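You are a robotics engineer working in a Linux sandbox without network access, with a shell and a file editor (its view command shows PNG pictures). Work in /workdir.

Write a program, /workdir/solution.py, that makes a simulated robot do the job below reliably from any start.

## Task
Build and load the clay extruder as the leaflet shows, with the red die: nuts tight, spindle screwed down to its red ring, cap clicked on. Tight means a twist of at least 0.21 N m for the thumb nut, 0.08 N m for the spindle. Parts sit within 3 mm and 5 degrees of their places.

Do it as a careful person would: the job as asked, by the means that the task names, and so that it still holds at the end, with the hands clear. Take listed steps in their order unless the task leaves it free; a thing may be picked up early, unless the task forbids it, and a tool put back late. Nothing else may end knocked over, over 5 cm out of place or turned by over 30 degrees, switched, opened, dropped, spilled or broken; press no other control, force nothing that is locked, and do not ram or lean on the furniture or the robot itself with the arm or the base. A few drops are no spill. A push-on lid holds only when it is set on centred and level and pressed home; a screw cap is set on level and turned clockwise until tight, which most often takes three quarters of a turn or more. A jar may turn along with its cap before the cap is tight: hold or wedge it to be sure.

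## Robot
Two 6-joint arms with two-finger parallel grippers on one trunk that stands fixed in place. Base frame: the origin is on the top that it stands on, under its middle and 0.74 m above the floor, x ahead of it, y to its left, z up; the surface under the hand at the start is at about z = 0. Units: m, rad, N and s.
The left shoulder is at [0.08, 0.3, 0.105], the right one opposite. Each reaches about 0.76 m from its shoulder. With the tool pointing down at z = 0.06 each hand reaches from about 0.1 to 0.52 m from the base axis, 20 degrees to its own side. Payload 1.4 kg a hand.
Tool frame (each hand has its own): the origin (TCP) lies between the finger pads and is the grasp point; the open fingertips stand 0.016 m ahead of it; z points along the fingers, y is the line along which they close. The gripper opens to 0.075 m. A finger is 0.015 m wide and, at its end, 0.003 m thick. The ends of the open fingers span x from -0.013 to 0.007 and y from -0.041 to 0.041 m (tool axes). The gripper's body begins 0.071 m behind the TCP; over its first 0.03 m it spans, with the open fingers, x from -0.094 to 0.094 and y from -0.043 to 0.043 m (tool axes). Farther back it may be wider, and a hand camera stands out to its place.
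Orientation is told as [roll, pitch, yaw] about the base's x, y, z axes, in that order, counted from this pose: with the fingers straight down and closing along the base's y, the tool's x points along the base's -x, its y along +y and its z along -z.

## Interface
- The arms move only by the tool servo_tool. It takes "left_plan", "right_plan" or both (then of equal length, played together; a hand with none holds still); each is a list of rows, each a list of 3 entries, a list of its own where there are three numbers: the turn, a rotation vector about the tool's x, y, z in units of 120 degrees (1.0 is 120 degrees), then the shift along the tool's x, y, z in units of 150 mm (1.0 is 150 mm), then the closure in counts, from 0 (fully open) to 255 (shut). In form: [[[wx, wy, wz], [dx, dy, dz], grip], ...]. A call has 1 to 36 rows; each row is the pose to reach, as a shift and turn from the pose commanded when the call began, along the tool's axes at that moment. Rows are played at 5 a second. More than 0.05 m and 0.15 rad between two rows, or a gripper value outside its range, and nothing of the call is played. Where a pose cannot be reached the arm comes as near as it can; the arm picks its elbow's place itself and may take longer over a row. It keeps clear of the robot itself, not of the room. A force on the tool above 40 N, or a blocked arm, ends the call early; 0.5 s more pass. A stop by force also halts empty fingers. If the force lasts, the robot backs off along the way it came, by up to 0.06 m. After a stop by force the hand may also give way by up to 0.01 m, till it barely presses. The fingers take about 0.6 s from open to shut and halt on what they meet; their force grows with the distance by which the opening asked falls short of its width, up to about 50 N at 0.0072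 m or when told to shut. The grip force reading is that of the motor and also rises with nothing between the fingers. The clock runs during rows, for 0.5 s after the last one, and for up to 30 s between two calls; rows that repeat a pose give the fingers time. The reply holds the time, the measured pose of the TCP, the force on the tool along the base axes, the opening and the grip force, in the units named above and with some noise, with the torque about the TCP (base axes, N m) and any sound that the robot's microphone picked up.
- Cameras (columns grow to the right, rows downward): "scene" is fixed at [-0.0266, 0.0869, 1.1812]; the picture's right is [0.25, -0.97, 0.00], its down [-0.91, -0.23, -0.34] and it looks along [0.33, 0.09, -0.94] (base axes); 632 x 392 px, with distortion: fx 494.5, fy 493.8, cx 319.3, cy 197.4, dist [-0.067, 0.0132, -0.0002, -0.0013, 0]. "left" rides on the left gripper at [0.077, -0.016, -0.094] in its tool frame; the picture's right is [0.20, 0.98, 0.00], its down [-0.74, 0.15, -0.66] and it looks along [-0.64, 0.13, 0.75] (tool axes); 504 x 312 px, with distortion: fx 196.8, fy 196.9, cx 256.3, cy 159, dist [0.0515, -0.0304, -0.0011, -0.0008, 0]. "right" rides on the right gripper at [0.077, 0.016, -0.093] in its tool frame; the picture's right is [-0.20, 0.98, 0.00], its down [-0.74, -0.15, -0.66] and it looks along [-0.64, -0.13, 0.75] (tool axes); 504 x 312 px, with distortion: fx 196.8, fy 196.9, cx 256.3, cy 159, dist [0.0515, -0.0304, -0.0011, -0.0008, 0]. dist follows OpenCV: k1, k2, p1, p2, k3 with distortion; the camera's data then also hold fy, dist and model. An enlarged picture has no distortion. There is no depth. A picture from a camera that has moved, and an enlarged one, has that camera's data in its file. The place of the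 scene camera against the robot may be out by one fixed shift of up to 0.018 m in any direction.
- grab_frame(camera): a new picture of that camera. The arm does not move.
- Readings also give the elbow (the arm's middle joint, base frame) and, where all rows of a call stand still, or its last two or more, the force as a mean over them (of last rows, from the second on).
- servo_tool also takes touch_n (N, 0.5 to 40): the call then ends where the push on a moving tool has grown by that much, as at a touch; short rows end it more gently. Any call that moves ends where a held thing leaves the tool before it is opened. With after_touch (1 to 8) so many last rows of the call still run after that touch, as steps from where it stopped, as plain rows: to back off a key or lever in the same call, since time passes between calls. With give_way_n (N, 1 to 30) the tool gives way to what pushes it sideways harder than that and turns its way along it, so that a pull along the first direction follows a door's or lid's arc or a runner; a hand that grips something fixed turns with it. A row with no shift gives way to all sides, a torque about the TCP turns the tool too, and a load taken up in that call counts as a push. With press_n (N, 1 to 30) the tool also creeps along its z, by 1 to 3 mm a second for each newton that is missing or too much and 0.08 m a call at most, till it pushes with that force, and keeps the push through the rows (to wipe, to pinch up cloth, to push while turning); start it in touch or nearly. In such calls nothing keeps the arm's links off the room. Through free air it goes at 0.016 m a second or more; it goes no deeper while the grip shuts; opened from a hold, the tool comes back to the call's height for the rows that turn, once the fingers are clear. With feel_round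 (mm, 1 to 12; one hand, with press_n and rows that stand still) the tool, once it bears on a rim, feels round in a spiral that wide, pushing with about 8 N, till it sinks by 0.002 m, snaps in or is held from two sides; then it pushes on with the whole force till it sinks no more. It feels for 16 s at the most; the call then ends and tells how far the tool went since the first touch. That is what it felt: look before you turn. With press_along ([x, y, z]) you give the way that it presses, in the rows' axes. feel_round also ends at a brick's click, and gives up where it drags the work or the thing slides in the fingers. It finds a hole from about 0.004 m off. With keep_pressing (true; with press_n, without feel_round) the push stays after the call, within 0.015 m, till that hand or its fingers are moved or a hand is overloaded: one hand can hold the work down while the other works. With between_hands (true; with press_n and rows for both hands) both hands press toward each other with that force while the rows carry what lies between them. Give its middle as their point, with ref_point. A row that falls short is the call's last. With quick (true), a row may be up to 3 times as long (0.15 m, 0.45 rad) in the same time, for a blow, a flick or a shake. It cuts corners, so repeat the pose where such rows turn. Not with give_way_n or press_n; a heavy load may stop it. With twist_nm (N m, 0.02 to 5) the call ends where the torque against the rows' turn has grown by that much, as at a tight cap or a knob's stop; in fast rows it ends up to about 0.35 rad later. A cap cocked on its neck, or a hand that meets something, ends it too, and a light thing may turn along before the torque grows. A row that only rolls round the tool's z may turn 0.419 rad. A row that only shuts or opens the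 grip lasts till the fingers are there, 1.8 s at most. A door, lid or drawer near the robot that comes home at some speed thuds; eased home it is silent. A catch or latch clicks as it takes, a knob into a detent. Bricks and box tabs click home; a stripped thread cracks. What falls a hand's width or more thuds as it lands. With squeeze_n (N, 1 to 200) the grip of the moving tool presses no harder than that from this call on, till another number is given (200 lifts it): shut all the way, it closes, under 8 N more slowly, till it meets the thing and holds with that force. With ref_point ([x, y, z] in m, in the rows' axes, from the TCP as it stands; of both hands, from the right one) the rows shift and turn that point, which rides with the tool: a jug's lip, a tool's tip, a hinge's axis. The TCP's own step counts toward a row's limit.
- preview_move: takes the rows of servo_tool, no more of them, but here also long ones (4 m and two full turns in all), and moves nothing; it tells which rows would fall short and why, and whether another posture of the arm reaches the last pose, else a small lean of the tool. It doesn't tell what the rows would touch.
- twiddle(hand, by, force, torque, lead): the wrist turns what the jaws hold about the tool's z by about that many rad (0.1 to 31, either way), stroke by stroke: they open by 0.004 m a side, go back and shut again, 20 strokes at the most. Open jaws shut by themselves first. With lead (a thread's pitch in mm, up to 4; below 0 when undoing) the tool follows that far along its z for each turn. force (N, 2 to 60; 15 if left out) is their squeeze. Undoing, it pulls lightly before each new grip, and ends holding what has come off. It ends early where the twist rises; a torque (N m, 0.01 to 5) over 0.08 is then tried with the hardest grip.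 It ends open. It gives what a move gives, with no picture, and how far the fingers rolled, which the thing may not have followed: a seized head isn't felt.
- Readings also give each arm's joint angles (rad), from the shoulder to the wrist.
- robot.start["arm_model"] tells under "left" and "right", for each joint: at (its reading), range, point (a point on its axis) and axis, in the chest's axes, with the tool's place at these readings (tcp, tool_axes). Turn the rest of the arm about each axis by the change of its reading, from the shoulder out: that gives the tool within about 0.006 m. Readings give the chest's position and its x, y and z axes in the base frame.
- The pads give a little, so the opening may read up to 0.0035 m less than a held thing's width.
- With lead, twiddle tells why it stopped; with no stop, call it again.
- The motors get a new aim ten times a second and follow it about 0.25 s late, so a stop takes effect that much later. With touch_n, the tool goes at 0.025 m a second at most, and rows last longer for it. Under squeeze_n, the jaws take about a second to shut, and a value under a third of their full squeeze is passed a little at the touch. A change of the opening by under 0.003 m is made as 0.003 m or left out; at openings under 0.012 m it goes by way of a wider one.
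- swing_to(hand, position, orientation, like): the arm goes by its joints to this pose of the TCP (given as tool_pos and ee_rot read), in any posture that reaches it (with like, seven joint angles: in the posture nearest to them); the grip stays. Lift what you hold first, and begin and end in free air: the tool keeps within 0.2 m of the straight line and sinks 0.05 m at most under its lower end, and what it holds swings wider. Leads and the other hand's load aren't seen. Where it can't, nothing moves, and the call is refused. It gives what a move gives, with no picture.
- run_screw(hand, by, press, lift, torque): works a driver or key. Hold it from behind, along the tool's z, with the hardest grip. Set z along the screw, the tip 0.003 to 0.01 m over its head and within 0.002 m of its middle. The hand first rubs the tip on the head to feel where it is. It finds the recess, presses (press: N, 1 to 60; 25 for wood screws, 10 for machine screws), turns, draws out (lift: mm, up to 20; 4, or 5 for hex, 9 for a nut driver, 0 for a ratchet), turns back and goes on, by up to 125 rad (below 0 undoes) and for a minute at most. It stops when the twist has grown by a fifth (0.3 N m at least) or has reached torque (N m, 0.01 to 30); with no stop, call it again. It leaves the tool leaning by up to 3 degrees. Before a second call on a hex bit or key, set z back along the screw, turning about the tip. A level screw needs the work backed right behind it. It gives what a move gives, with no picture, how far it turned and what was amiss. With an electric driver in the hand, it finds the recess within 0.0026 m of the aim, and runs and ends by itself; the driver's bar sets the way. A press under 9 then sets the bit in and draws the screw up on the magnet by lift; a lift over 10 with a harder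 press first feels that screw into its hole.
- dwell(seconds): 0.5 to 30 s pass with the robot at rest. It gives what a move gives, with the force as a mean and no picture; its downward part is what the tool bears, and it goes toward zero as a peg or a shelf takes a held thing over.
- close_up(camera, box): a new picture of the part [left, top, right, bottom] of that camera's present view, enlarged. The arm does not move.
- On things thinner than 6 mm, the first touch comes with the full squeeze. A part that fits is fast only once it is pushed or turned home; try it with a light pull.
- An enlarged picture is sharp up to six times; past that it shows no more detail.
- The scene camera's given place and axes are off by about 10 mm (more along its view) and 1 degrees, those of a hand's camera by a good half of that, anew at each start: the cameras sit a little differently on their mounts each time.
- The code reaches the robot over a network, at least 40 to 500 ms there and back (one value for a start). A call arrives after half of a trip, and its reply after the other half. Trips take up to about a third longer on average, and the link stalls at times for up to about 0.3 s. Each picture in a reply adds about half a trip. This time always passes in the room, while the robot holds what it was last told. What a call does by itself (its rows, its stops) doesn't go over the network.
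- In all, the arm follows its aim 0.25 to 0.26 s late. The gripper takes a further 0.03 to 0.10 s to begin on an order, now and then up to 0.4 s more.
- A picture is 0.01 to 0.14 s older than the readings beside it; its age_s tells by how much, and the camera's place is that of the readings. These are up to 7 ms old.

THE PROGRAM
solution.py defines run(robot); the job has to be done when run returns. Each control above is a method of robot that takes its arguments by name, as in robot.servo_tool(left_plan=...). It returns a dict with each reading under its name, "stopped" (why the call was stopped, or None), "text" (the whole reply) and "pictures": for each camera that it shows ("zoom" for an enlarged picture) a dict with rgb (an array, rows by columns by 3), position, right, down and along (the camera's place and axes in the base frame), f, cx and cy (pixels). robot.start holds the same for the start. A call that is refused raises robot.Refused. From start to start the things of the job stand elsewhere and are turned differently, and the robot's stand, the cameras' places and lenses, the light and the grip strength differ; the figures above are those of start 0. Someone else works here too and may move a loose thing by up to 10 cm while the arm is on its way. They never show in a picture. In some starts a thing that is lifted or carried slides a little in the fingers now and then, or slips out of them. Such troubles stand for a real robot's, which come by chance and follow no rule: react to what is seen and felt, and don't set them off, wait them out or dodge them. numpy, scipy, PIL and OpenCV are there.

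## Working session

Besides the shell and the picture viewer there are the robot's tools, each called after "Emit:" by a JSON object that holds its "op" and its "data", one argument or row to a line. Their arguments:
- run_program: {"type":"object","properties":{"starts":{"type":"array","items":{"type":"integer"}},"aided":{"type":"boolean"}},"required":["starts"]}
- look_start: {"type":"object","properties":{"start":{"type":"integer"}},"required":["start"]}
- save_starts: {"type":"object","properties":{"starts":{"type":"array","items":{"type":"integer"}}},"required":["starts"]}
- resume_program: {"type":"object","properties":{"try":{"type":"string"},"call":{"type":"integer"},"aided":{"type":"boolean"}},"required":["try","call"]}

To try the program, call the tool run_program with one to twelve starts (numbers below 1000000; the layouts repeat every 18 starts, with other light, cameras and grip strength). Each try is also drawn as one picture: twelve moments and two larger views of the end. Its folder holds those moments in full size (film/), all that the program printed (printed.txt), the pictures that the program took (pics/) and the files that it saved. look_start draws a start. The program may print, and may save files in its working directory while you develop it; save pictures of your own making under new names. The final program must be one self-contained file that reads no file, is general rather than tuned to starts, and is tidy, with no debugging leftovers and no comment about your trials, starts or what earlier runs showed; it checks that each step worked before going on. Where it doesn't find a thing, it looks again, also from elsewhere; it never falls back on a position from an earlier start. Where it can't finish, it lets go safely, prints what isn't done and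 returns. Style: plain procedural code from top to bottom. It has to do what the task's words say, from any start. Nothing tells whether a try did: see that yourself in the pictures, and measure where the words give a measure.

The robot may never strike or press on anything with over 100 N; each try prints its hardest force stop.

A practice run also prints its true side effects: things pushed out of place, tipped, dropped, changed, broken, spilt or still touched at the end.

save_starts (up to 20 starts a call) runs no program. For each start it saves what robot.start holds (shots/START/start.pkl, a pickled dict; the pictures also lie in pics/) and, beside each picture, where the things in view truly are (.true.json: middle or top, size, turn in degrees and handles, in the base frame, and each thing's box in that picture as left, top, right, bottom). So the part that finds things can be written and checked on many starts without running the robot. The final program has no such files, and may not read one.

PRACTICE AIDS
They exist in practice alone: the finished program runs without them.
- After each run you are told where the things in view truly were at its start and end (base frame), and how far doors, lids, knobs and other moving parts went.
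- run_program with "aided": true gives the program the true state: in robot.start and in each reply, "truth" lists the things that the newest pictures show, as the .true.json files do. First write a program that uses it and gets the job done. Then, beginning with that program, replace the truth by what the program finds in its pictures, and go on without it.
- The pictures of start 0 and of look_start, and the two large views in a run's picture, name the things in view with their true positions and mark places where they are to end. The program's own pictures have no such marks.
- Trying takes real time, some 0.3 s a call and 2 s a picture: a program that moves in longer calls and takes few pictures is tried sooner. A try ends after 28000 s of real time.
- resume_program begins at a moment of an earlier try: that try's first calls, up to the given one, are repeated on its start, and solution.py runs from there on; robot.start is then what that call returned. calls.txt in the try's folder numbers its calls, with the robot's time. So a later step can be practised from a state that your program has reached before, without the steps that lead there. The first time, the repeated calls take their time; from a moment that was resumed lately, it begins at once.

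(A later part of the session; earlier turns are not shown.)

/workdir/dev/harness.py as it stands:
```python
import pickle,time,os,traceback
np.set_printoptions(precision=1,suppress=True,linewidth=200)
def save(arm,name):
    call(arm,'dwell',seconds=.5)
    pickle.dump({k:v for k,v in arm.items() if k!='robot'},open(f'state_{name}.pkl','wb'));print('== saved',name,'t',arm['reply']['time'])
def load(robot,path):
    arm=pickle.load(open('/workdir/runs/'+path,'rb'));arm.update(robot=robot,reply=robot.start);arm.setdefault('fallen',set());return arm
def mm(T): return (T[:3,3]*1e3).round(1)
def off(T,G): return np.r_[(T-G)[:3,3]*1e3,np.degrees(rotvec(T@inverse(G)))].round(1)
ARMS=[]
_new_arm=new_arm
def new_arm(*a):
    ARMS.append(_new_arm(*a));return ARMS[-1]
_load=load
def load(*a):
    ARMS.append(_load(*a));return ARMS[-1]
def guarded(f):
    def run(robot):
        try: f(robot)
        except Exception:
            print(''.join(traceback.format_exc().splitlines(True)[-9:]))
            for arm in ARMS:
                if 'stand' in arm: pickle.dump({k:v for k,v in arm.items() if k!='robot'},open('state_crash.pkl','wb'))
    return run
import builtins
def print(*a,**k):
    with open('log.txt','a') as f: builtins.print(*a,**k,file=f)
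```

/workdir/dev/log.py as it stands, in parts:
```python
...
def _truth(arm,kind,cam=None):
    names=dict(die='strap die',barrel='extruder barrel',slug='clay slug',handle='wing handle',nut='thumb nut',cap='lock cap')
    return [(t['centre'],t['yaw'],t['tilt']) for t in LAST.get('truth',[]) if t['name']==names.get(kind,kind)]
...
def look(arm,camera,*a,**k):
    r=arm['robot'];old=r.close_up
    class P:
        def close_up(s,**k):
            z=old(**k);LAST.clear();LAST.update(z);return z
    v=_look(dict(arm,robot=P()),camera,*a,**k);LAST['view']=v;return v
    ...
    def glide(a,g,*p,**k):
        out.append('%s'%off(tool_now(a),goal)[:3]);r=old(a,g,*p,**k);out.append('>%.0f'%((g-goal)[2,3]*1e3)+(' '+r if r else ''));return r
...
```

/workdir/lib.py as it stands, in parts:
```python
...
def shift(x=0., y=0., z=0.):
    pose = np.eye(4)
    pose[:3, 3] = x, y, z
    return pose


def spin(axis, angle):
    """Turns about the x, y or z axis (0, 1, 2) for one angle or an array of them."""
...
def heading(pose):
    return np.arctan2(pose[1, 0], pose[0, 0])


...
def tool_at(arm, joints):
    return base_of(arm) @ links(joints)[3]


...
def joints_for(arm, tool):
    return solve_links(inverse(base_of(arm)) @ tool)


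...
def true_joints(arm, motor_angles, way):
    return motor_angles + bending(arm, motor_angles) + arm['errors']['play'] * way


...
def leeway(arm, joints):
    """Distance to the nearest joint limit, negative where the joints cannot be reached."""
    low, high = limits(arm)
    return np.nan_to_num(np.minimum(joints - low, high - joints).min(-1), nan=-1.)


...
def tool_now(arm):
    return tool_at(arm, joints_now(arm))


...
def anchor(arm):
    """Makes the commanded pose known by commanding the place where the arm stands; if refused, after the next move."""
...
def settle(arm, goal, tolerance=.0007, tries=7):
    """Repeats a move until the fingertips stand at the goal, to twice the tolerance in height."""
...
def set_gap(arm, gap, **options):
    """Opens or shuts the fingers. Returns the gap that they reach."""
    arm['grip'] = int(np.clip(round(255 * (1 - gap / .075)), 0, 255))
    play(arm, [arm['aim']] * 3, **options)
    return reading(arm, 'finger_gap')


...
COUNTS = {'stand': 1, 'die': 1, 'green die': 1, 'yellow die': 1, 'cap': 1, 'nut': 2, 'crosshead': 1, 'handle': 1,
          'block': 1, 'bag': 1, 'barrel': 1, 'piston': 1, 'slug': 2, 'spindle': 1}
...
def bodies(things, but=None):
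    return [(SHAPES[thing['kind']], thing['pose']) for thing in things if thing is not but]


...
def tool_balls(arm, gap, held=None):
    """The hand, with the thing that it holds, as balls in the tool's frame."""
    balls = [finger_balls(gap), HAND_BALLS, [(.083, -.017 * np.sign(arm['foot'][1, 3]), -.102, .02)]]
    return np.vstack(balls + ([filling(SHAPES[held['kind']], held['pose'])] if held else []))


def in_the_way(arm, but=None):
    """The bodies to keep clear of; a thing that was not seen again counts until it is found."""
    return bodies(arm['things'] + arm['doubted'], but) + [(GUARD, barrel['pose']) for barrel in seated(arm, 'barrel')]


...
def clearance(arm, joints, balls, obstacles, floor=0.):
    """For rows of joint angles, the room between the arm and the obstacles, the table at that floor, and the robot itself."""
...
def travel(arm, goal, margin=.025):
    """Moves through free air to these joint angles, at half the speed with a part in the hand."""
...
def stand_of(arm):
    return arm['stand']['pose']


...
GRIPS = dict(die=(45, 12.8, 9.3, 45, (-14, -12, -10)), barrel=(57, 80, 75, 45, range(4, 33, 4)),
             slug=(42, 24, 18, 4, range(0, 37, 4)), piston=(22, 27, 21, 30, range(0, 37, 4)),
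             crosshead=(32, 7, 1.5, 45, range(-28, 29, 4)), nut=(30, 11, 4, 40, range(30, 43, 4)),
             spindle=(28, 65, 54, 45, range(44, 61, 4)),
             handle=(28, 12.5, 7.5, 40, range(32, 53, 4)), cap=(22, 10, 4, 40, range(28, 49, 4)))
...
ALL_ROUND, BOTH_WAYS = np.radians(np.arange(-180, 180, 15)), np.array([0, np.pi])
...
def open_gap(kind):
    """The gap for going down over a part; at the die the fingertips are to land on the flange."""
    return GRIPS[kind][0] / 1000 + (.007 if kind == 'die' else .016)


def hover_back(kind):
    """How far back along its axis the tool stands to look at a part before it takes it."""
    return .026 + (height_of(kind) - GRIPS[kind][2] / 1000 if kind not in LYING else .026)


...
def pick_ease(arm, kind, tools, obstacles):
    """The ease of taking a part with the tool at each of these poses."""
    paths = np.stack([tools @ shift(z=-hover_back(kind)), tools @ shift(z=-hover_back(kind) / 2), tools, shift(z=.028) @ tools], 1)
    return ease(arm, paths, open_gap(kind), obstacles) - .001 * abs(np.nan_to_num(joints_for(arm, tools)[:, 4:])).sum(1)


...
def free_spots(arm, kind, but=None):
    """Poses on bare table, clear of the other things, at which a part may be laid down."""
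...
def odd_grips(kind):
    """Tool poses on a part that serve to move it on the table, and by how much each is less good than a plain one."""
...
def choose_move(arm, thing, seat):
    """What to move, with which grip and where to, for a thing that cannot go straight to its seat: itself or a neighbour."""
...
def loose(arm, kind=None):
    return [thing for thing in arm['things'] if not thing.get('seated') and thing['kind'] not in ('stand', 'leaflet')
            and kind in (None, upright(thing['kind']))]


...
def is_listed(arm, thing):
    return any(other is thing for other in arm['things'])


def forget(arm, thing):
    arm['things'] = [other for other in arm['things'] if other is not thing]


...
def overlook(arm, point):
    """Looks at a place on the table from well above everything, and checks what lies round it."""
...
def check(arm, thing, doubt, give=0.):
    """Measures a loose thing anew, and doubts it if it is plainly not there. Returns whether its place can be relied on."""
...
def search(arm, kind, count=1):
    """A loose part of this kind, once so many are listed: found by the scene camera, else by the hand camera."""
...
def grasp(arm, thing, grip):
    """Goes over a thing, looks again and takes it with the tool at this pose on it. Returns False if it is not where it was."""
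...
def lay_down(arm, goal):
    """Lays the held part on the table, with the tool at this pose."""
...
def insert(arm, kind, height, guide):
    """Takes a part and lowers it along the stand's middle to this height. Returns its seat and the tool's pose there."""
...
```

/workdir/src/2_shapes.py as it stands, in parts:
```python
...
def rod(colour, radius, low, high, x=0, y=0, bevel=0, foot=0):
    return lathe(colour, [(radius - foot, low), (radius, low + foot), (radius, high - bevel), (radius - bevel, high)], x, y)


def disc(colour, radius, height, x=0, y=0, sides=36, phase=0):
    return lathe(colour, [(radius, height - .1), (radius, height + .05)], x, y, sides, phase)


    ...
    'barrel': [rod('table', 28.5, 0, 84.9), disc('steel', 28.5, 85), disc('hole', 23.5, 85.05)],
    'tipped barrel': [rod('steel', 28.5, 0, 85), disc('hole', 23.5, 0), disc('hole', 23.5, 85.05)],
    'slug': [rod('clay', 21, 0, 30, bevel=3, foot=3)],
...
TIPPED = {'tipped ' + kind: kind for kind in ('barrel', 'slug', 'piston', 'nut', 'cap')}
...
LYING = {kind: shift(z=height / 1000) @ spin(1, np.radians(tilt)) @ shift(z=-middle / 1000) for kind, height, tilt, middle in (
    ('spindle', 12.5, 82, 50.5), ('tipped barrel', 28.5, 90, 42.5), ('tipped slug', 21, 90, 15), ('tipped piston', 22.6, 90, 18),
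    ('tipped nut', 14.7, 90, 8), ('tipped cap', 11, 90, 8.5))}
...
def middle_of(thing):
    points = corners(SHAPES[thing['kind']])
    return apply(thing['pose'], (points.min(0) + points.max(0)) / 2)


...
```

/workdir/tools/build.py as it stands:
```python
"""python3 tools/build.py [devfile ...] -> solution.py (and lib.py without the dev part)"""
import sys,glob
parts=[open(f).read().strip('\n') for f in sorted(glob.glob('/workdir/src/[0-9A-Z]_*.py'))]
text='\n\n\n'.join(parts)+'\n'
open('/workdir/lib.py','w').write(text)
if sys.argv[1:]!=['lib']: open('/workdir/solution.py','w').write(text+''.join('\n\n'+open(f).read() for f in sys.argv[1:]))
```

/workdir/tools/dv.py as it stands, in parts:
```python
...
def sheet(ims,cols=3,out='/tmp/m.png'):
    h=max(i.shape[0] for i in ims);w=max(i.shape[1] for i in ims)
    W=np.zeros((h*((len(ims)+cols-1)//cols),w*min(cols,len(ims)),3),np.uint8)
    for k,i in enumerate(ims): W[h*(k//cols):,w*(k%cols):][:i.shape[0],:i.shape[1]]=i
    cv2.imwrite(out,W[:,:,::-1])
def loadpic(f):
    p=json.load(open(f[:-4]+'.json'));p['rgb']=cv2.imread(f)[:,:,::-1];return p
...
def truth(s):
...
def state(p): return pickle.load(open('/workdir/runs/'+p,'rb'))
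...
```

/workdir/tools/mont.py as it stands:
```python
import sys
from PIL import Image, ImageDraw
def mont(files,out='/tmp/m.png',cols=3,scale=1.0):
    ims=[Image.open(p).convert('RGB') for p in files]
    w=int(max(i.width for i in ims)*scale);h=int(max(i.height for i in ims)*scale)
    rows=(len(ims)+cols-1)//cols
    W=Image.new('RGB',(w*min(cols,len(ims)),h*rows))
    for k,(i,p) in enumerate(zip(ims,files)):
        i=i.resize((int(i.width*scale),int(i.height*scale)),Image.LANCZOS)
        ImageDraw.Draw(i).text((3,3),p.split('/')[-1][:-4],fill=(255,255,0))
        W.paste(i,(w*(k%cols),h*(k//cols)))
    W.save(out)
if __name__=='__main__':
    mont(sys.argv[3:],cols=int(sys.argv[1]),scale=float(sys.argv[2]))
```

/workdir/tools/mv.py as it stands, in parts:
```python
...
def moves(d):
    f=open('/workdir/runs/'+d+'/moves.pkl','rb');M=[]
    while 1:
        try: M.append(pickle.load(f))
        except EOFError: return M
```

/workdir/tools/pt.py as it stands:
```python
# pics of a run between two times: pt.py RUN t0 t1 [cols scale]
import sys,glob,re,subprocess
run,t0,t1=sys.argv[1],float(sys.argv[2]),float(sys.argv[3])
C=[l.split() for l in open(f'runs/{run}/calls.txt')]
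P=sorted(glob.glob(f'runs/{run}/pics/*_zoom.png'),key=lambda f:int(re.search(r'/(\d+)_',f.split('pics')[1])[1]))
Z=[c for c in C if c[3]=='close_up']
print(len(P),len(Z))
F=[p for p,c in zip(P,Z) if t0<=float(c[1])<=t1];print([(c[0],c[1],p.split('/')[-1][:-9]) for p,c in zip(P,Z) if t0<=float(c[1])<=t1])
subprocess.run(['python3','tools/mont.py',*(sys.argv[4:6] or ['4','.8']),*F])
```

View /tmp/m.png

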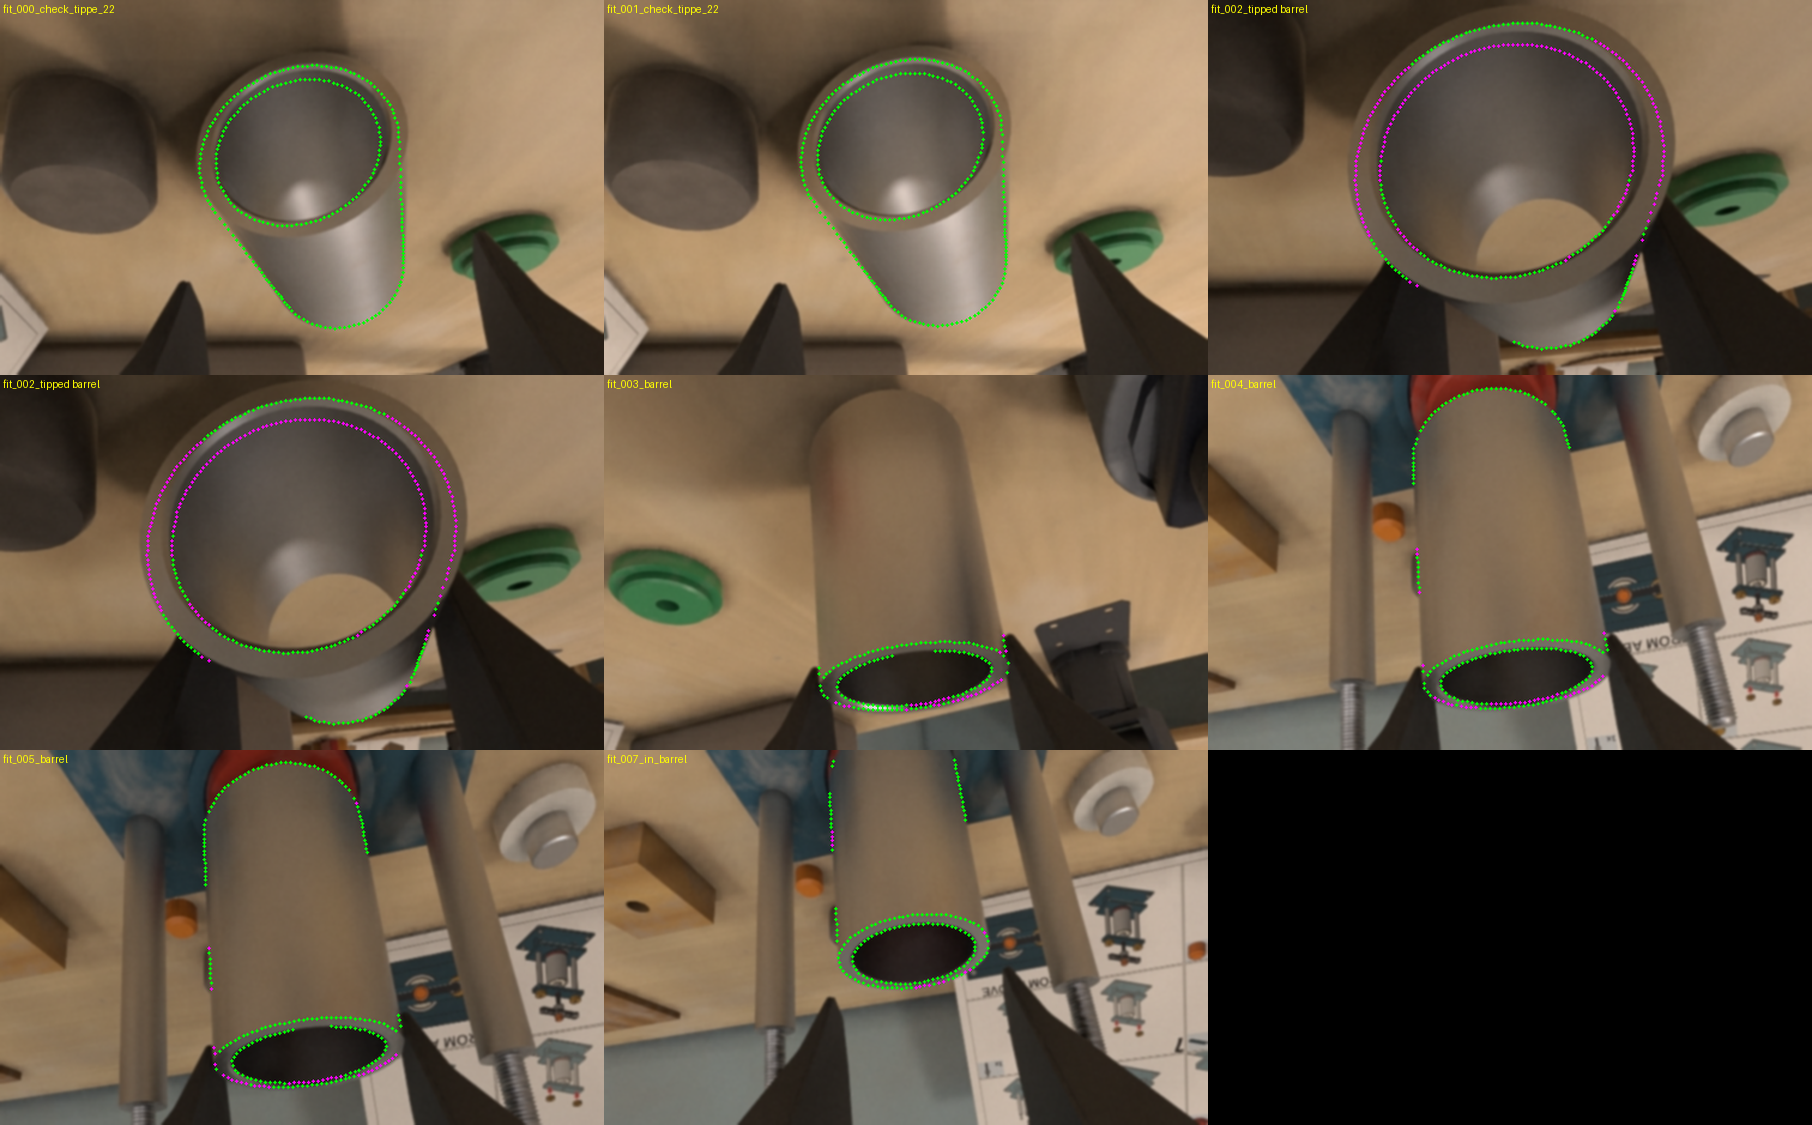

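```bash
cd /workdir && cat > /tmp/e.py <<'E'
import sys;sys.path.insert(0,'tools');from sub import sub
sub('src/2_shapes.py',"""[rod('steel', 28.5, 0, 85), disc('hole', 23.5, 0), disc('hole', 23.5, 85.05)],""",
"""[rod('steel', 28.5, 0, 85)] + [disc('mirror', 28.5, z) for z in (0, 85.05)] + [disc('steel', 23.8, z) for z in (-.1, 85.15)],""")
E
python3 /tmp/e.py; cat > dev/t2.py <<'E'
def tip_over(arm,kind):
    thing=loose(arm,kind)[0];overlook(arm,middle_of(thing));t='tipped '+kind
    grips=odd_grips(t)[0];grips=grips[grips[:,2,2]<0]
    grips=np.array([spin(2,y)@g for g in grips for y in ALL_ROUND[::2]]),np.repeat(grips,12,0),np.tile(ALL_ROUND[::2],len(grips))
    old=TIPPED.pop(t);spots=free_spots(arm,t,thing);TIPPED[t]=old
    ob=in_the_way(arm,thing);taking=pick_ease(arm,t,thing['pose']@grips[0],ob);best=[]
    for i in np.argsort(-taking)[:40:3]:
        l=pick_ease(arm,t,spots@grips[1][i],ob);best.append((min(l.max(),taking[i]),i,l.argmax()))
    r,i,k=max(best);print('tip',kind,r)
    thing['pose']=thing['pose']@spin(2,grips[2][i])
    h=hover_back(t);set_gap(arm,open_gap(t));goal=thing['pose']@grips[1][i]
    travel(arm,joints_for(arm,goal@shift(z=-h)));check(arm,thing,.008);thing['pose']=shift(*thing['pose'][:3,3])@spin(2,heading(goal@inverse(grips[1][i])));goal=thing['pose']@grips[1][i]
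    glide(arm,goal);settle(arm,goal,.001,5);set_gap(arm,0,squeeze_n=GRIPS[t][3]);arm['held']=dict(kind=t,pose=inverse(tool_now(arm))@thing['pose']);forget(arm,thing)
    glide(arm,shift(z=.025)@tool_now(arm));goal=spots[k]@grips[1][i]
    travel(arm,joints_for(arm,shift(z=.025)@goal));glide(arm,shift(z=.001)@goal);set_gap(arm,.075);glide(arm,tool_now(arm)@shift(z=-.05))
    arm['held']=dict(kind=kind,pose=np.eye(4));look(arm,arm['hand']);print('TIPPED',kind,mm(spots[k]),np.degrees(heading(spots[k]@inverse(LYING[t]))),_truth(arm,kind))
def right_it(arm,kind):
    arm['fallen'].add(kind);arm['held']=None;overlook(arm,tool_now(arm)[:3,3]+.05*tool_now(arm)[:3,2])
    for _ in range(4):
        search(arm,kind,COUNTS[kind]);T=[t for t in loose(arm,kind) if t['kind'] in TIPPED]
        if not T: return print('no tipped',kind)
        overlook(arm,middle_of(T[0]))
        if not is_listed(arm,T[0]): continue
        thing,grip,spot=choose_move(arm,T[0],None)
        if grasp(arm,thing,grip): lay_down(arm,spot@grip)
def run(robot):
    arm=load(robot,'051_start36/state_02.pkl');anchor(arm)
    for kind in ('slug','piston','cap','nut','barrel'):
        try:
            tip_over(arm,kind);right_it(arm,kind)
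        except Setback as s: print('SETBACK',s);set_gap(arm,.075);arm['held']=None
run=guarded(run)
E
python3 tools/build.py dev/harness.py dev/log.py dev/t2.py; head -3 runs/051_start36/log.txt; T=$(grep "^# seat_die" runs/051_start36/log.txt | cut -d' ' -f3); grep -B2 -A2 " $T s" runs/051_start36/calls.txt
```

```text
# calibrate 50.6
# take_stock 148.0
  not seen crosshead kept
209 204.3 s close_up
210 206.8 s servo_tool
211 208.0 s servo_tool
212 208.1 s close_up
213 208.4 s close_up
```

```bash
cd /workdir && grep "^#" runs/051_start36/log.txt | head -4; sed -n '209,222p' runs/051_start36/calls.txt; python3 -c "
import pickle
a=pickle.load(open('runs/051_start36/state_02.pkl','rb'));print(a['reply']['time'])"
```

```text
# calibrate 50.6
# take_stock 148.0
# seat_die 208.0
# seat_barrel 319.3
209 204.3 s close_up
210 206.8 s servo_tool
211 208.0 s servo_tool
212 208.1 s close_up
213 208.4 s close_up
214 209.0 s close_up
215 209.2 s close_up
216 215.8 s servo_tool
217 217.0 s servo_tool
218 217.1 s close_up
219 217.5 s close_up
220 217.9 s close_up
221 218.3 s close_up
222 218.6 s close_up
208.0
```

Emit:
{"op": "resume_program", "data": {
  "try": "051_start36",
  "call": 211,
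  "aided": true
}}

```text
start 36: the program ran to its end; ended at 1202 s after 745 calls; force stops 1, the hardest at 48 N; side effects: extruder stock was pushed out of place; picture: runs/053_start36/film.png
truly, at the start (base frame, m): strap die middle [0.362, 0.547, 0.008], turned 95.0 degrees; extruder barrel middle [0.472, 0.431, 0.043], turned 148.0 degrees; clay slug middle [0.448, 0.272, 0.015], turned 134.0 degrees; clay slug middle [0.529, 0.215, 0.015], turned 136.0 degrees; piston middle [0.346, 0.642, 0.018], turned 155.0 degrees; crosshead middle [0.289, 0.06, 0.007], turned -84.0 degrees; wing handle middle [0.236, 0.282, 0.009], turned -150.0 degrees; thumb nut middle [0.231, -0.028, 0.008], turned 1.0 degrees; thumb nut middle [0.393, -0.049, 0.008], turned 118.0 degrees; spindle middle [0.183, 0.103, 0.012], turned 115.0 degrees; long ware board middle [0.48, -0.2, 0.006], turned -88.0 degrees; spindle block middle [0.425, 0.1, 0.017], turned -90.0 degrees; star die middle [0.255, 0.43, 0.008], turned -70.0 degrees; leaflet middle [0.639, 0.54, 0.133], turned -90.0 degrees; coil die middle [0.265, 0.61, 0.008], turned -70.0 degrees
truly, at the end (base frame, m): strap die middle [0.362, 0.547, 0.008], turned 95.0 degrees; extruder barrel middle [-0.027, 0.471, 0.029], turned 121.0 degrees; clay slug middle [0.448, 0.272, 0.015], turned 134.0 degrees; clay slug middle [0.054, 0.617, 0.015], turned -92.0 degrees; piston middle [0.304, 0.451, 0.018], turned 176.0 degrees; crosshead middle [0.289, 0.06, 0.007], turned -84.0 degrees; wing handle middle [0.236, 0.282, 0.009], turned -150.0 degrees; thumb nut middle [0.173, 0.531, 0.008], turned 38.0 degrees; thumb nut middle [0.393, -0.049, 0.008], turned 118.0 degrees; spindle middle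 [0.183, 0.103, 0.012], turned 115.0 degrees; lock cap middle [0.189, 0.407, 0.011], turned 156.0 degrees; long ware board middle [0.48, -0.2, 0.006], turned -88.0 degrees; spindle block middle [0.425, 0.1, 0.017], turned -90.0 degrees
```

```bash
cd /workdir && grep -v "kept$" runs/053*/log.txt | cut -c1-190
```

```text
tip slug 0.0091254058836849
  not seen slug FORGOTTEN
TIPPED slug [ 65. 500.  21.] 7.016709298534876e-15 [([0.448, 0.272, 0.015], 134.0, 0), ([0.085, 0.506, 0.021], 90.0, 90)]
  fallen 272 left slug  0.11 [ 78. 506.  15.] tilt 0 [([0.448, 0.272, 0.015], 134.0, 0), ([0.085, 0.506, 0.021], 90.0, 90)]
  fallen 272 left tipped slug  0.54 [ 82. 505.  21.] tilt 90 [([0.448, 0.272, 0.015], 134.0, 0), ([0.085, 0.506, 0.021], 90.0, 90)]
  fallen 272 left slug  0.12 [340. 634.  15.] tilt 0 [([0.448, 0.272, 0.015], 134.0, 0), ([0.085, 0.506, 0.021], 90.0, 90)]
  fallen 285 left tipped slug listed 0.66 [ 82. 506.  21.] tilt 90 [([0.448, 0.272, 0.015], 134.0, 0), ([0.085, 0.506, 0.021], 90.0, 90)]
  fallen 292 left tipped slug listed 0.57 [ 81. 506.  22.] tilt 90 [([0.448, 0.272, 0.015], 134.0, 0), ([0.085, 0.506, 0.021], 90.0, 90)]
  held 308 tipped slug gap 41.7 fit 0.95/195 [-2.5 -0.   6.7] lean 46.2 side 0.0 
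  grasp 285 tipped slug True lean 46 [ 66.1 506.2  21.8] at 4 yaw -0  gap 41.7
  fallen 326 left slug listed 0.15 [ 53. 620.  15.] tilt 0 [([0.448, 0.272, 0.015], 134.0, 0), ([0.054, 0.617, 0.015], -92.0, 0)]
  not seen slug FORGOTTEN
  laid [ 52.4 609.2  21.2]
  fallen 339 scene slug  0.28 [337. 657.  15.] tilt 0 [([0.448, 0.272, 0.015], 134.0, 0), ([0.054, 0.617, 0.015], -92.0, 0)]
  fallen 339 scene slug  0.48 [ 36. 634.  15.] tilt 0 [([0.448, 0.272, 0.015], 134.0, 0), ([0.054, 0.617, 0.015], -92.0, 0)]
  fallen 339 scene tipped slug  0.11 [329. 663.  21.] tilt 90 [([0.448, 0.272, 0.015], 134.0, 0), ([0.054, 0.617, 0.015], -92.0, 0)]
  fallen 339 scene slug  0.31 [337. 657.  15.] tilt 0 [([0.448, 0.272, 0.015], 134.0, 0), ([0.054, 0.617, 0.015], -92.0, 0)]
no tipped slug
tip piston 0.01096262260831034
TIPPED piston [125.9 463.6  22.6] 150.0 [([0.118, 0.471, 0.022], -117.0, 90)]
  fallen 394 left piston  0.13 [120. 472.  18.] tilt 0 [([0.118, 0.471, 0.022], -117.0, 90)]
  fallen 394 left tipped piston  0.63 [115. 470.  23.] tilt 90 [([0.118, 0.471, 0.022], -117.0, 90)]
  fallen 402 left tipped piston listed 0.61 [114. 470.  23.] tilt 90 [([0.118, 0.471, 0.022], -117.0, 90)]
  fallen 409 left tipped piston listed 0.54 [115. 470.  23.] tilt 90 [([0.118, 0.471, 0.022], -117.0, 90)]
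  held 420 tipped piston gap 21.0 fit 0.81/141 [2.4 0.5 8.9] lean 50.1 side -0.3 
  grasp 402 tipped piston True lean 50 [130.8 461.9  22.7] at 4 yaw -0  gap 21.0
  fallen 441 left piston listed 0.45 [339. 460.  18.] tilt 0 [([0.343, 0.463, 0.018], 129.0, 0)]
  laid [336.  457.7  30.9]
no tipped piston
tip cap 0.006572358341354125
TIPPED cap [164.2 412.6  11. ] 119.99999999999999 [([0.162, 0.421, 0.011], 31.0, 90)]
  fallen 492 left cap  0.17 [158. 420.   8.] tilt 0 [([0.162, 0.421, 0.011], 31.0, 90)]
  fallen 492 left tipped cap  0.69 [159. 420.  11.] tilt 90 [([0.162, 0.421, 0.011], 31.0, 90)]
  fallen 497 left tipped cap listed 0.74 [159. 419.  11.] tilt 90 [([0.162, 0.421, 0.011], 31.0, 90)]
  fallen 504 left tipped cap listed 0.66 [159. 419.  10.] tilt 90 [([0.162, 0.421, 0.011], 31.0, 90)]
  grasp 497 tipped cap False lean 46 [162.9 412.1   9.9] at 4 yaw -0  gap 37.9
  fallen 521 left cap  0.20 [186. 403.   8.] tilt 0 [([0.189, 0.407, 0.011], 156.0, 85)]
  fallen 521 left tipped cap  0.44 [184. 404.  11.] tilt 90 [([0.189, 0.407, 0.011], 156.0, 85)]
  fallen 528 left tipped cap listed 0.45 [185. 405.  11.] tilt 90 [([0.189, 0.407, 0.011], 156.0, 85)]
SETBACK the arm was stopped on its way (out of reach)
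tip nut 0.008317777031715145
TIPPED nut [ 96.9 448.9  14.7] 150.0 [([0.089, 0.437, 0.014], 61.0, 90), ([0.393, -0.049, 0.008], 118.0, 0)]
  fallen 594 left tipped cap listed 0.47 [184. 405.  11.] tilt 90 [([0.189, 0.407, 0.011], 156.0, 85)]
  fallen 594 left nut  0.14 [ 80. 443.   8.] tilt 0 [([0.089, 0.437, 0.014], 61.0, 90), ([0.393, -0.049, 0.008], 118.0, 0)]
  fallen 594 left nut  0.11 [239. 420.   8.] tilt 0 [([0.089, 0.437, 0.014], 61.0, 90), ([0.393, -0.049, 0.008], 118.0, 0)]
  fallen 594 left tipped nut  0.54 [ 85. 438.  15.] tilt 90 [([0.089, 0.437, 0.014], 61.0, 90), ([0.393, -0.049, 0.008], 118.0, 0)]
  fallen 594 left nut  0.16 [252. 415.   8.] tilt 0 [([0.089, 0.437, 0.014], 61.0, 90), ([0.393, -0.049, 0.008], 118.0, 0)]
  fallen 608 left tipped cap listed 0.48 [184. 404.  11.] tilt 90 [([0.189, 0.407, 0.011], 156.0, 85)]
  fallen 608 left tipped nut listed 0.66 [ 86. 437.  15.] tilt 90 [([0.089, 0.437, 0.014], 61.0, 90), ([0.393, -0.049, 0.008], 118.0, 0)]
  fallen 615 left tipped nut listed 0.56 [ 86. 436.  12.] tilt 90 [([0.089, 0.437, 0.014], 61.0, 90), ([0.393, -0.049, 0.008], 118.0, 0)]
  held 630 tipped nut gap 27.3 fit 0.75/120 [-1.9  0.8  4.4] lean 57.1 side -0.3 
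  grasp 608 tipped nut True lean 58 [ 93.4 432.7  11.7] at 4 yaw -0  gap 27.3
  STOP stopped in row 4 (left hand): the force on the tool passed its limit a 642.7
  fallen 647 left nut listed 0.49 [178. 546.   8.] tilt 0 [([0.173, 0.531, 0.008], 38.0, 0), ([0.393, -0.049, 0.008], 118.0, 0)]
  laid [168.6 527.3  15.2]
no tipped nut
  fallen 651 left piston listed 0.83 [339. 460.  18.] tilt 0 [([0.343, 0.463, 0.018], 129.0, 0)]
tip barrel 0.010736865265142014
  not seen barrel FORGOTTEN
TIPPED barrel [-66.5 453.5  28.5] 29.999999999999996 [([-0.027, 0.471, 0.029], 121.0, 90)]
  fallen 714 scene tipped barrel  0.15 [406. 685.  28.] tilt 90 [([-0.027, 0.471, 0.029], 121.0, 90)]
  fallen 714 scene tipped barrel  0.13 [ 99. 232.  28.] tilt 90 [([-0.027, 0.471, 0.029], 121.0, 90)]
  fallen 729 scene tipped barrel  0.15 [406. 685.  28.] tilt 90 [([-0.027, 0.471, 0.029], 121.0, 90)]
  not seen piston FORGOTTEN
  fallen 744 left slug listed 0.50 [442. 266.  15.] tilt 0 [([0.448, 0.272, 0.015], 134.0, 0), ([0.054, 0.617, 0.015], -92.0, 0)]
  fallen 744 left piston  0.58 [300. 447.  18.] tilt 0 [([0.304, 0.451, 0.018], 176.0, 0)]
  fallen 744 left tipped piston  0.14 [301. 435.  23.] tilt 90 [([0.304, 0.451, 0.018], 176.0, 0)]
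  fallen 784 left nut listed 0.76 [386. -52.   8.] tilt 0 [([0.173, 0.531, 0.008], 38.0, 0), ([0.393, -0.049, 0.008], 118.0, 0)]
  fallen 803 left slug listed 0.40 [ 53. 618.  15.] tilt 0 [([0.448, 0.272, 0.015], 134.0, 0), ([0.054, 0.617, 0.015], -92.0, 0)]
  fallen 819 left tipped barrel  0.10 [  63. -210.   28.] tilt 90 [([-0.027, 0.471, 0.029], 121.0, 90)]
  fallen 844 left tipped cap listed 0.54 [183. 403.  11.] tilt 90 [([0.189, 0.407, 0.011], 156.0, 85)]
  fallen 863 left nut listed 0.78 [171. 530.   8.] tilt 0 [([0.173, 0.531, 0.008], 38.0, 0), ([0.393, -0.049, 0.008], 118.0, 0)]
  fallen 863 left tipped cap listed 0.43 [185. 405.  11.] tilt 90 [([0.189, 0.407, 0.011], 156.0, 85)]
  fallen 863 left piston listed 0.64 [301. 448.  18.] tilt 0 [([0.304, 0.451, 0.018], 176.0, 0)]
  fallen 888 left tipped barrel  0.13 [405. 645.  28.] tilt 90 [([-0.027, 0.471, 0.029], 121.0, 90)]
  fallen 898 left tipped barrel  0.15 [542. 548.  28.] tilt 90 [([-0.027, 0.471, 0.029], 121.0, 90)]
  fallen 898 left tipped barrel  0.31 [472. 601.  28.] tilt 90 [([-0.027, 0.471, 0.029], 121.0, 90)]
  fallen 898 left tipped barrel  0.13 [461. 624.  28.] tilt 90 [([-0.027, 0.471, 0.029], 121.0, 90)]
  fallen 907 left tipped barrel listed 0.26 [480. 595.  28.] tilt 90 [([-0.027, 0.471, 0.029], 121.0, 90)]
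  not seen tipped barrel FORGOTTEN
  grasp 907 tipped barrel False lean 54 [515.8 571.7  28.5] at 4 yaw 180  gap 74.5
  fallen 927 scene tipped barrel  0.12 [101. 228.  28.] tilt 90 [([-0.027, 0.471, 0.029], 121.0, 90)]
  fallen 927 scene tipped barrel  0.23 [155. 158.  28.] tilt 90 [([-0.027, 0.471, 0.029], 121.0, 90)]
  not seen tipped barrel FORGOTTEN
  fallen 973 scene tipped barrel  0.12 [101. 228.  28.] tilt 90 [([-0.027, 0.471, 0.029], 121.0, 90)]
  fallen 973 scene tipped barrel  0.22 [157. 155.  28.] tilt 90 [([-0.027, 0.471, 0.029], 121.0, 90)]
  fallen 1002 left slug listed 0.64 [442. 267.  15.] tilt 0 [([0.448, 0.272, 0.015], 134.0, 0), ([0.054, 0.617, 0.015], -92.0, 0)]
  fallen 1002 left piston listed 0.57 [300. 448.  18.] tilt 0 [([0.304, 0.451, 0.018], 176.0, 0)]
  not seen handle FORGOTTEN
  fallen 1101 left tipped cap listed 0.44 [185. 403.  11.] tilt 90 [([0.189, 0.407, 0.011], 156.0, 85)]
  fallen 1122 left nut listed 0.78 [170. 530.   8.] tilt 0 [([0.173, 0.531, 0.008], 38.0, 0), ([0.393, -0.049, 0.008], 118.0, 0)]
  fallen 1122 left tipped cap listed 0.45 [184. 405.  11.] tilt 90 [([0.189, 0.407, 0.011], 156.0, 85)]
  fallen 1122 left piston listed 0.56 [300. 449.  18.] tilt 0 [([0.304, 0.451, 0.018], 176.0, 0)]
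  not seen bag FORGOTTEN
  fallen 1151 left tipped barrel  0.33 [491. 566.  28.] tilt 90 [([-0.027, 0.471, 0.029], 121.0, 90)]
  fallen 1194 left nut listed 0.77 [387. -52.   8.] tilt 0 [([0.173, 0.531, 0.008], 38.0, 0), ([0.393, -0.049, 0.008], 118.0, 0)]
SETBACK the barrel is not to be found
```

```bash
cd /workdir && grep -n "stock\|side eff" -r runs/053_start36/*.txt | head -5; python3 tools/pt.py 053_start36 496 530 5 .6 >/dev/null; cp /tmp/m.png /tmp/a.png;  python3 tools/pt.py 053_start36 895 918 5 .6 >/dev/null; python3 - <<'E'
import cv2,numpy as np
a,b=cv2.imread('/tmp/a.png'),cv2.imread('/tmp/m.png');print(a.shape,b.shape)
cv2.imwrite('/tmp/a.png',np.vstack([a[:570],b[:570]]))
E
```

```text
(374, 1510, 3) (561, 1510, 3)
```

View /tmp/a.png

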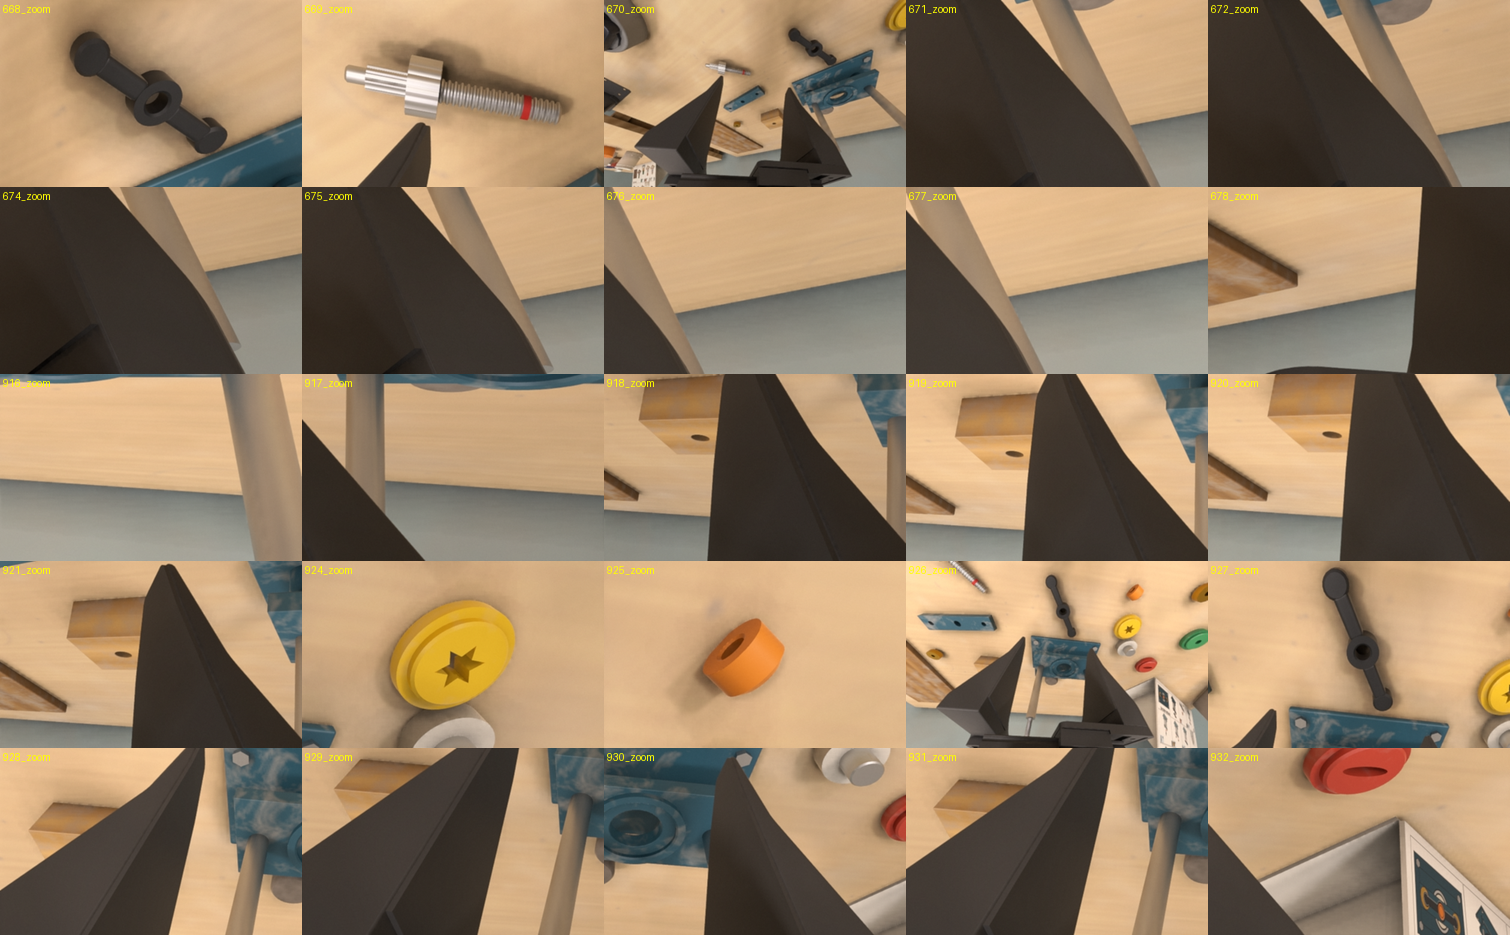

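View /workdir/runs/053_start36/film.png

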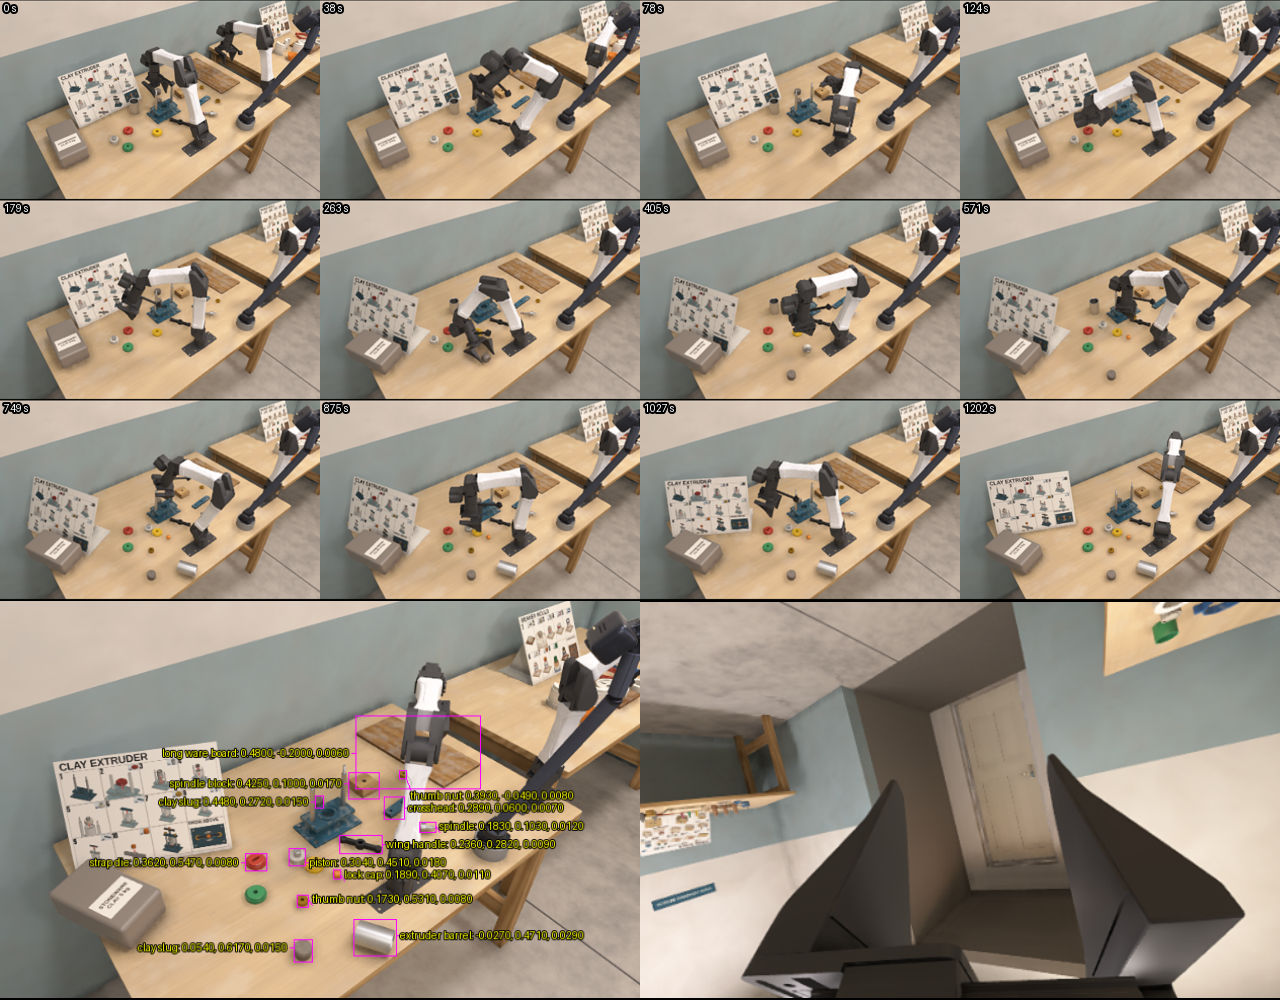

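```bash
cd /workdir && cat > /tmp/a.py <<'E'
import sys;sys.path.insert(0,'/workdir/tools');sys.path.insert(0,'/workdir')
from dv import *
arm=state('051_start36/state_02.pkl');arm['fallen']=set()
for t in arm['things']: print(t['kind'],(t['pose'][:3,3]*1e3).round(),round(np.degrees(heading(t['pose']))),end='; ')
print()
M=[];f=open('runs/053_start36/moves.pkl','rb')
try:
    while 1: M.append(pickle.load(f))
except EOFError: pass
balls=tool_balls(arm,.05)
L=bodies([t for t in arm['things'] if t['kind'] in('leaflet','bag')])
for m in M:
    if m['t']<265:
        J=true_joints(arm,m['path'],0)
        c=clearance(arm,J,balls,L,-1)
        print('%.0f'%m['t'],m['held'],len(J),'lee %.3f'%leeway(arm,J[-1]),(tool_at(arm,J[-1])[:3,3]*1e3).round(),'min room',c[c>-1].min() if (c>-1).any() else None,m['r'])
E
python3 /tmp/a.py
```

```text
leaflet [ 147. -711.    0.] 9; die [362. 543.   0.] 5; green die [266. 607.   0.] -1; nut [225. -30.   0.] -1; bag [460. 865.   0.] 85; barrel [467. 424.   0.] -1; piston [348. 638.   0.] -1; slug [524. 208.   0.] -1; stand [356. 297.   0.] -1; yellow die [246. 435.   0.] -1; nut [386. -53.   0.] -1; crosshead [282.  57.   0.] 95; handle [224. 282.   0.] 29; block [419.  97.   0.] 0; slug [443. 267.   0.] 0; spindle [213. 132.   5.] -140; cap [179. 203.   0.] 0; 
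209 None 10 lee 0.302 [456. 199. 185.] min room 0.17998468188676825 None
216 None 14 lee 0.865 [504. 245.  57.] min room 0.36344657675994146 None
220 None 6 lee 0.899 [522. 212.  21.] min room 0.479989664686751 None
223 None 1 lee 0.899 [522. 212.  21.] min room 0.48044996668671414 None
227 tipped slug 3 lee 0.902 [522. 213.  46.] min room 0.48307027206130604 None
229 tipped slug 79 lee 0.302 [ 86. 500.  50.] min room 0.04132338422426558 None
260 tipped slug 3 lee 0.398 [ 86. 500.  26.] min room 0.10369107197250815 None
263 tipped slug 6 lee 0.174 [121. 500.  64.] min room 0.1121808604640867 None
```

```bash
cd /workdir && cat > /tmp/a.py <<'E'
import sys;sys.path.insert(0,'/workdir/tools');sys.path.insert(0,'/workdir')
from dv import *
import re
ims=[]
for d in sorted(glob.glob('runs/05[01]*')):
    arm=pickle.load(open(d+'/state_01.pkl','rb'));s=int(d.split('start')[1])
    L=[t for t in arm['things'] if t['kind']=='leaflet']
    T=[p for k,p in truth(s) if k=='leaflet']
    print(d[5:],[((t['pose'][:2,3]*1e3).round(),round(np.degrees(heading(t['pose'])))) for t in L],[((p[:2,3]*1e3).round(),round(np.degrees(heading(p)))+90) for p in T][:1],'stand',(stand_of(arm)[:2,3]*1e3).round(),'bag',[(t['pose'][:2,3]*1e3).round() for t in arm['things'] if t['kind']=='bag'],[(p[:2,3]*1e3).round() for k,p in truth(s) if k=='bag'][:1])
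P=sorted(glob.glob('runs/051_start36/pics/*_zoom.png'),key=lambda f:int(re.search(r'/(\d+)_',f.split('pics')[1])[1]))
for p in P[:80]:
    j=loadpic(p)
    if j['position'][2]>1 and j['f']<560: ims.append(j['rgb'])
sheet(ims[:3],3)
E
python3 /tmp/a.py
```

```text
050_start18 [(array([542., 535.]), 0)] [(array([639., 540.]), 0)] stand [355. 297.] bag [array([455., 847.])] []
050_start19 [(array([527.,   2.]), 5)] [(array([633.,  12.]), 5)] stand [ 349. -202.] bag [] [array([450., 350.])]
050_start20 [(array([541., 524.]), -10)] [] stand [366. 302.] bag [array([458., 872.])] [array([450., 850.])]
050_start22 [(array([577., -65.]), 1)] [(array([657., -69.]), 0)] stand [ 369. -299.] bag [array([462., 257.])] [array([450., 250.])]
050_start24 [(array([536., 535.]), -8)] [] stand [372. 309.] bag [array([461., 864.])] [array([450., 850.])]
050_start25 [(array([499., 880.]), 86)] [(array([636., 525.]), 1)] stand [346. 300.] bag [] []
050_start26 [(array([512., 457.]), 7)] [] stand [346. 251.] bag [] [array([450., 800.])]
050_start27 [(array([544.,   3.]), 1)] [(array([649.,   8.]), 2)] stand [ 346. -203.] bag [] [array([450., 350.])]
050_start28 [(array([553.,  41.]), -1)] [(array([652.,  21.]), -3)] stand [ 359. -188.] bag [] [array([450., 350.])]
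050_start29 [(array([404., 577.]), 16)] [(array([634., 529.]), -7)] stand [363. 303.] bag [array([458., 867.])] []
050_start32 [(array([566., 547.]), 1)] [] stand [358. 302.] bag [array([450., 864.])] [array([450., 850.])]
050_start35 [(array([557., 549.]), 1)] [] stand [362. 303.] bag [] [array([450., 850.])]
051_start21 [(array([530., -67.]), 2)] [(array([623., -65.]), 3)] stand [ 359. -303.] bag [array([459., 250.])] [array([450., 250.])]
051_start23 [(array([570.,  38.]), 2)] [(array([661.,  37.]), 2)] stand [ 364. -200.] bag [array([ 442., -343.])] [array([450., 350.])]
051_start30 [(array([557., -11.]), -2)] [(array([656., -23.]), -2)] stand [ 355. -195.] bag [] [array([450., 350.])]
051_start31 [(array([565., 508.]), 1)] [(array([652., 512.]), 1)] stand [365. 300.] bag [array([458., 849.])] []
051_start33 [(array([565.,  36.]), -4)] [(array([652.,  24.]), -3)] stand [ 363. -200.] bag [] [array([450., 350.])]
051_start34 [(array([531., -72.]), 0)] [] stand [ 347. -297.] bag [array([454., 261.])] [array([450., 250.])]
051_start36 [(array([ 147., -711.]), 9)] [(array([639., 540.]), 0)] stand [356. 297.] bag [array([460., 865.])] []
051_start37 [(array([533.,   6.]), 4)] [(array([633.,  12.]), 5)] stand [ 348. -202.] bag [] [array([450., 350.])]
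051_start40 [(array([568., -67.]), -1)] [(array([657., -69.]), 0)] stand [ 369. -299.] bag [array([459., 244.])] [array([450., 250.])]
051_start46 [(array([556.,  47.]), -2)] [(array([652.,  21.]), -3)] stand [ 359. -189.] bag [] [array([450., 350.])]
051_start47 [(array([545., 556.]), -7)] [(array([634., 529.]), -7)] stand [363. 302.] bag [array([454., 865.])] []
051_start53 [(array([549., 543.]), 1)] [] stand [362. 303.] bag [] [array([450., 850.])]
```

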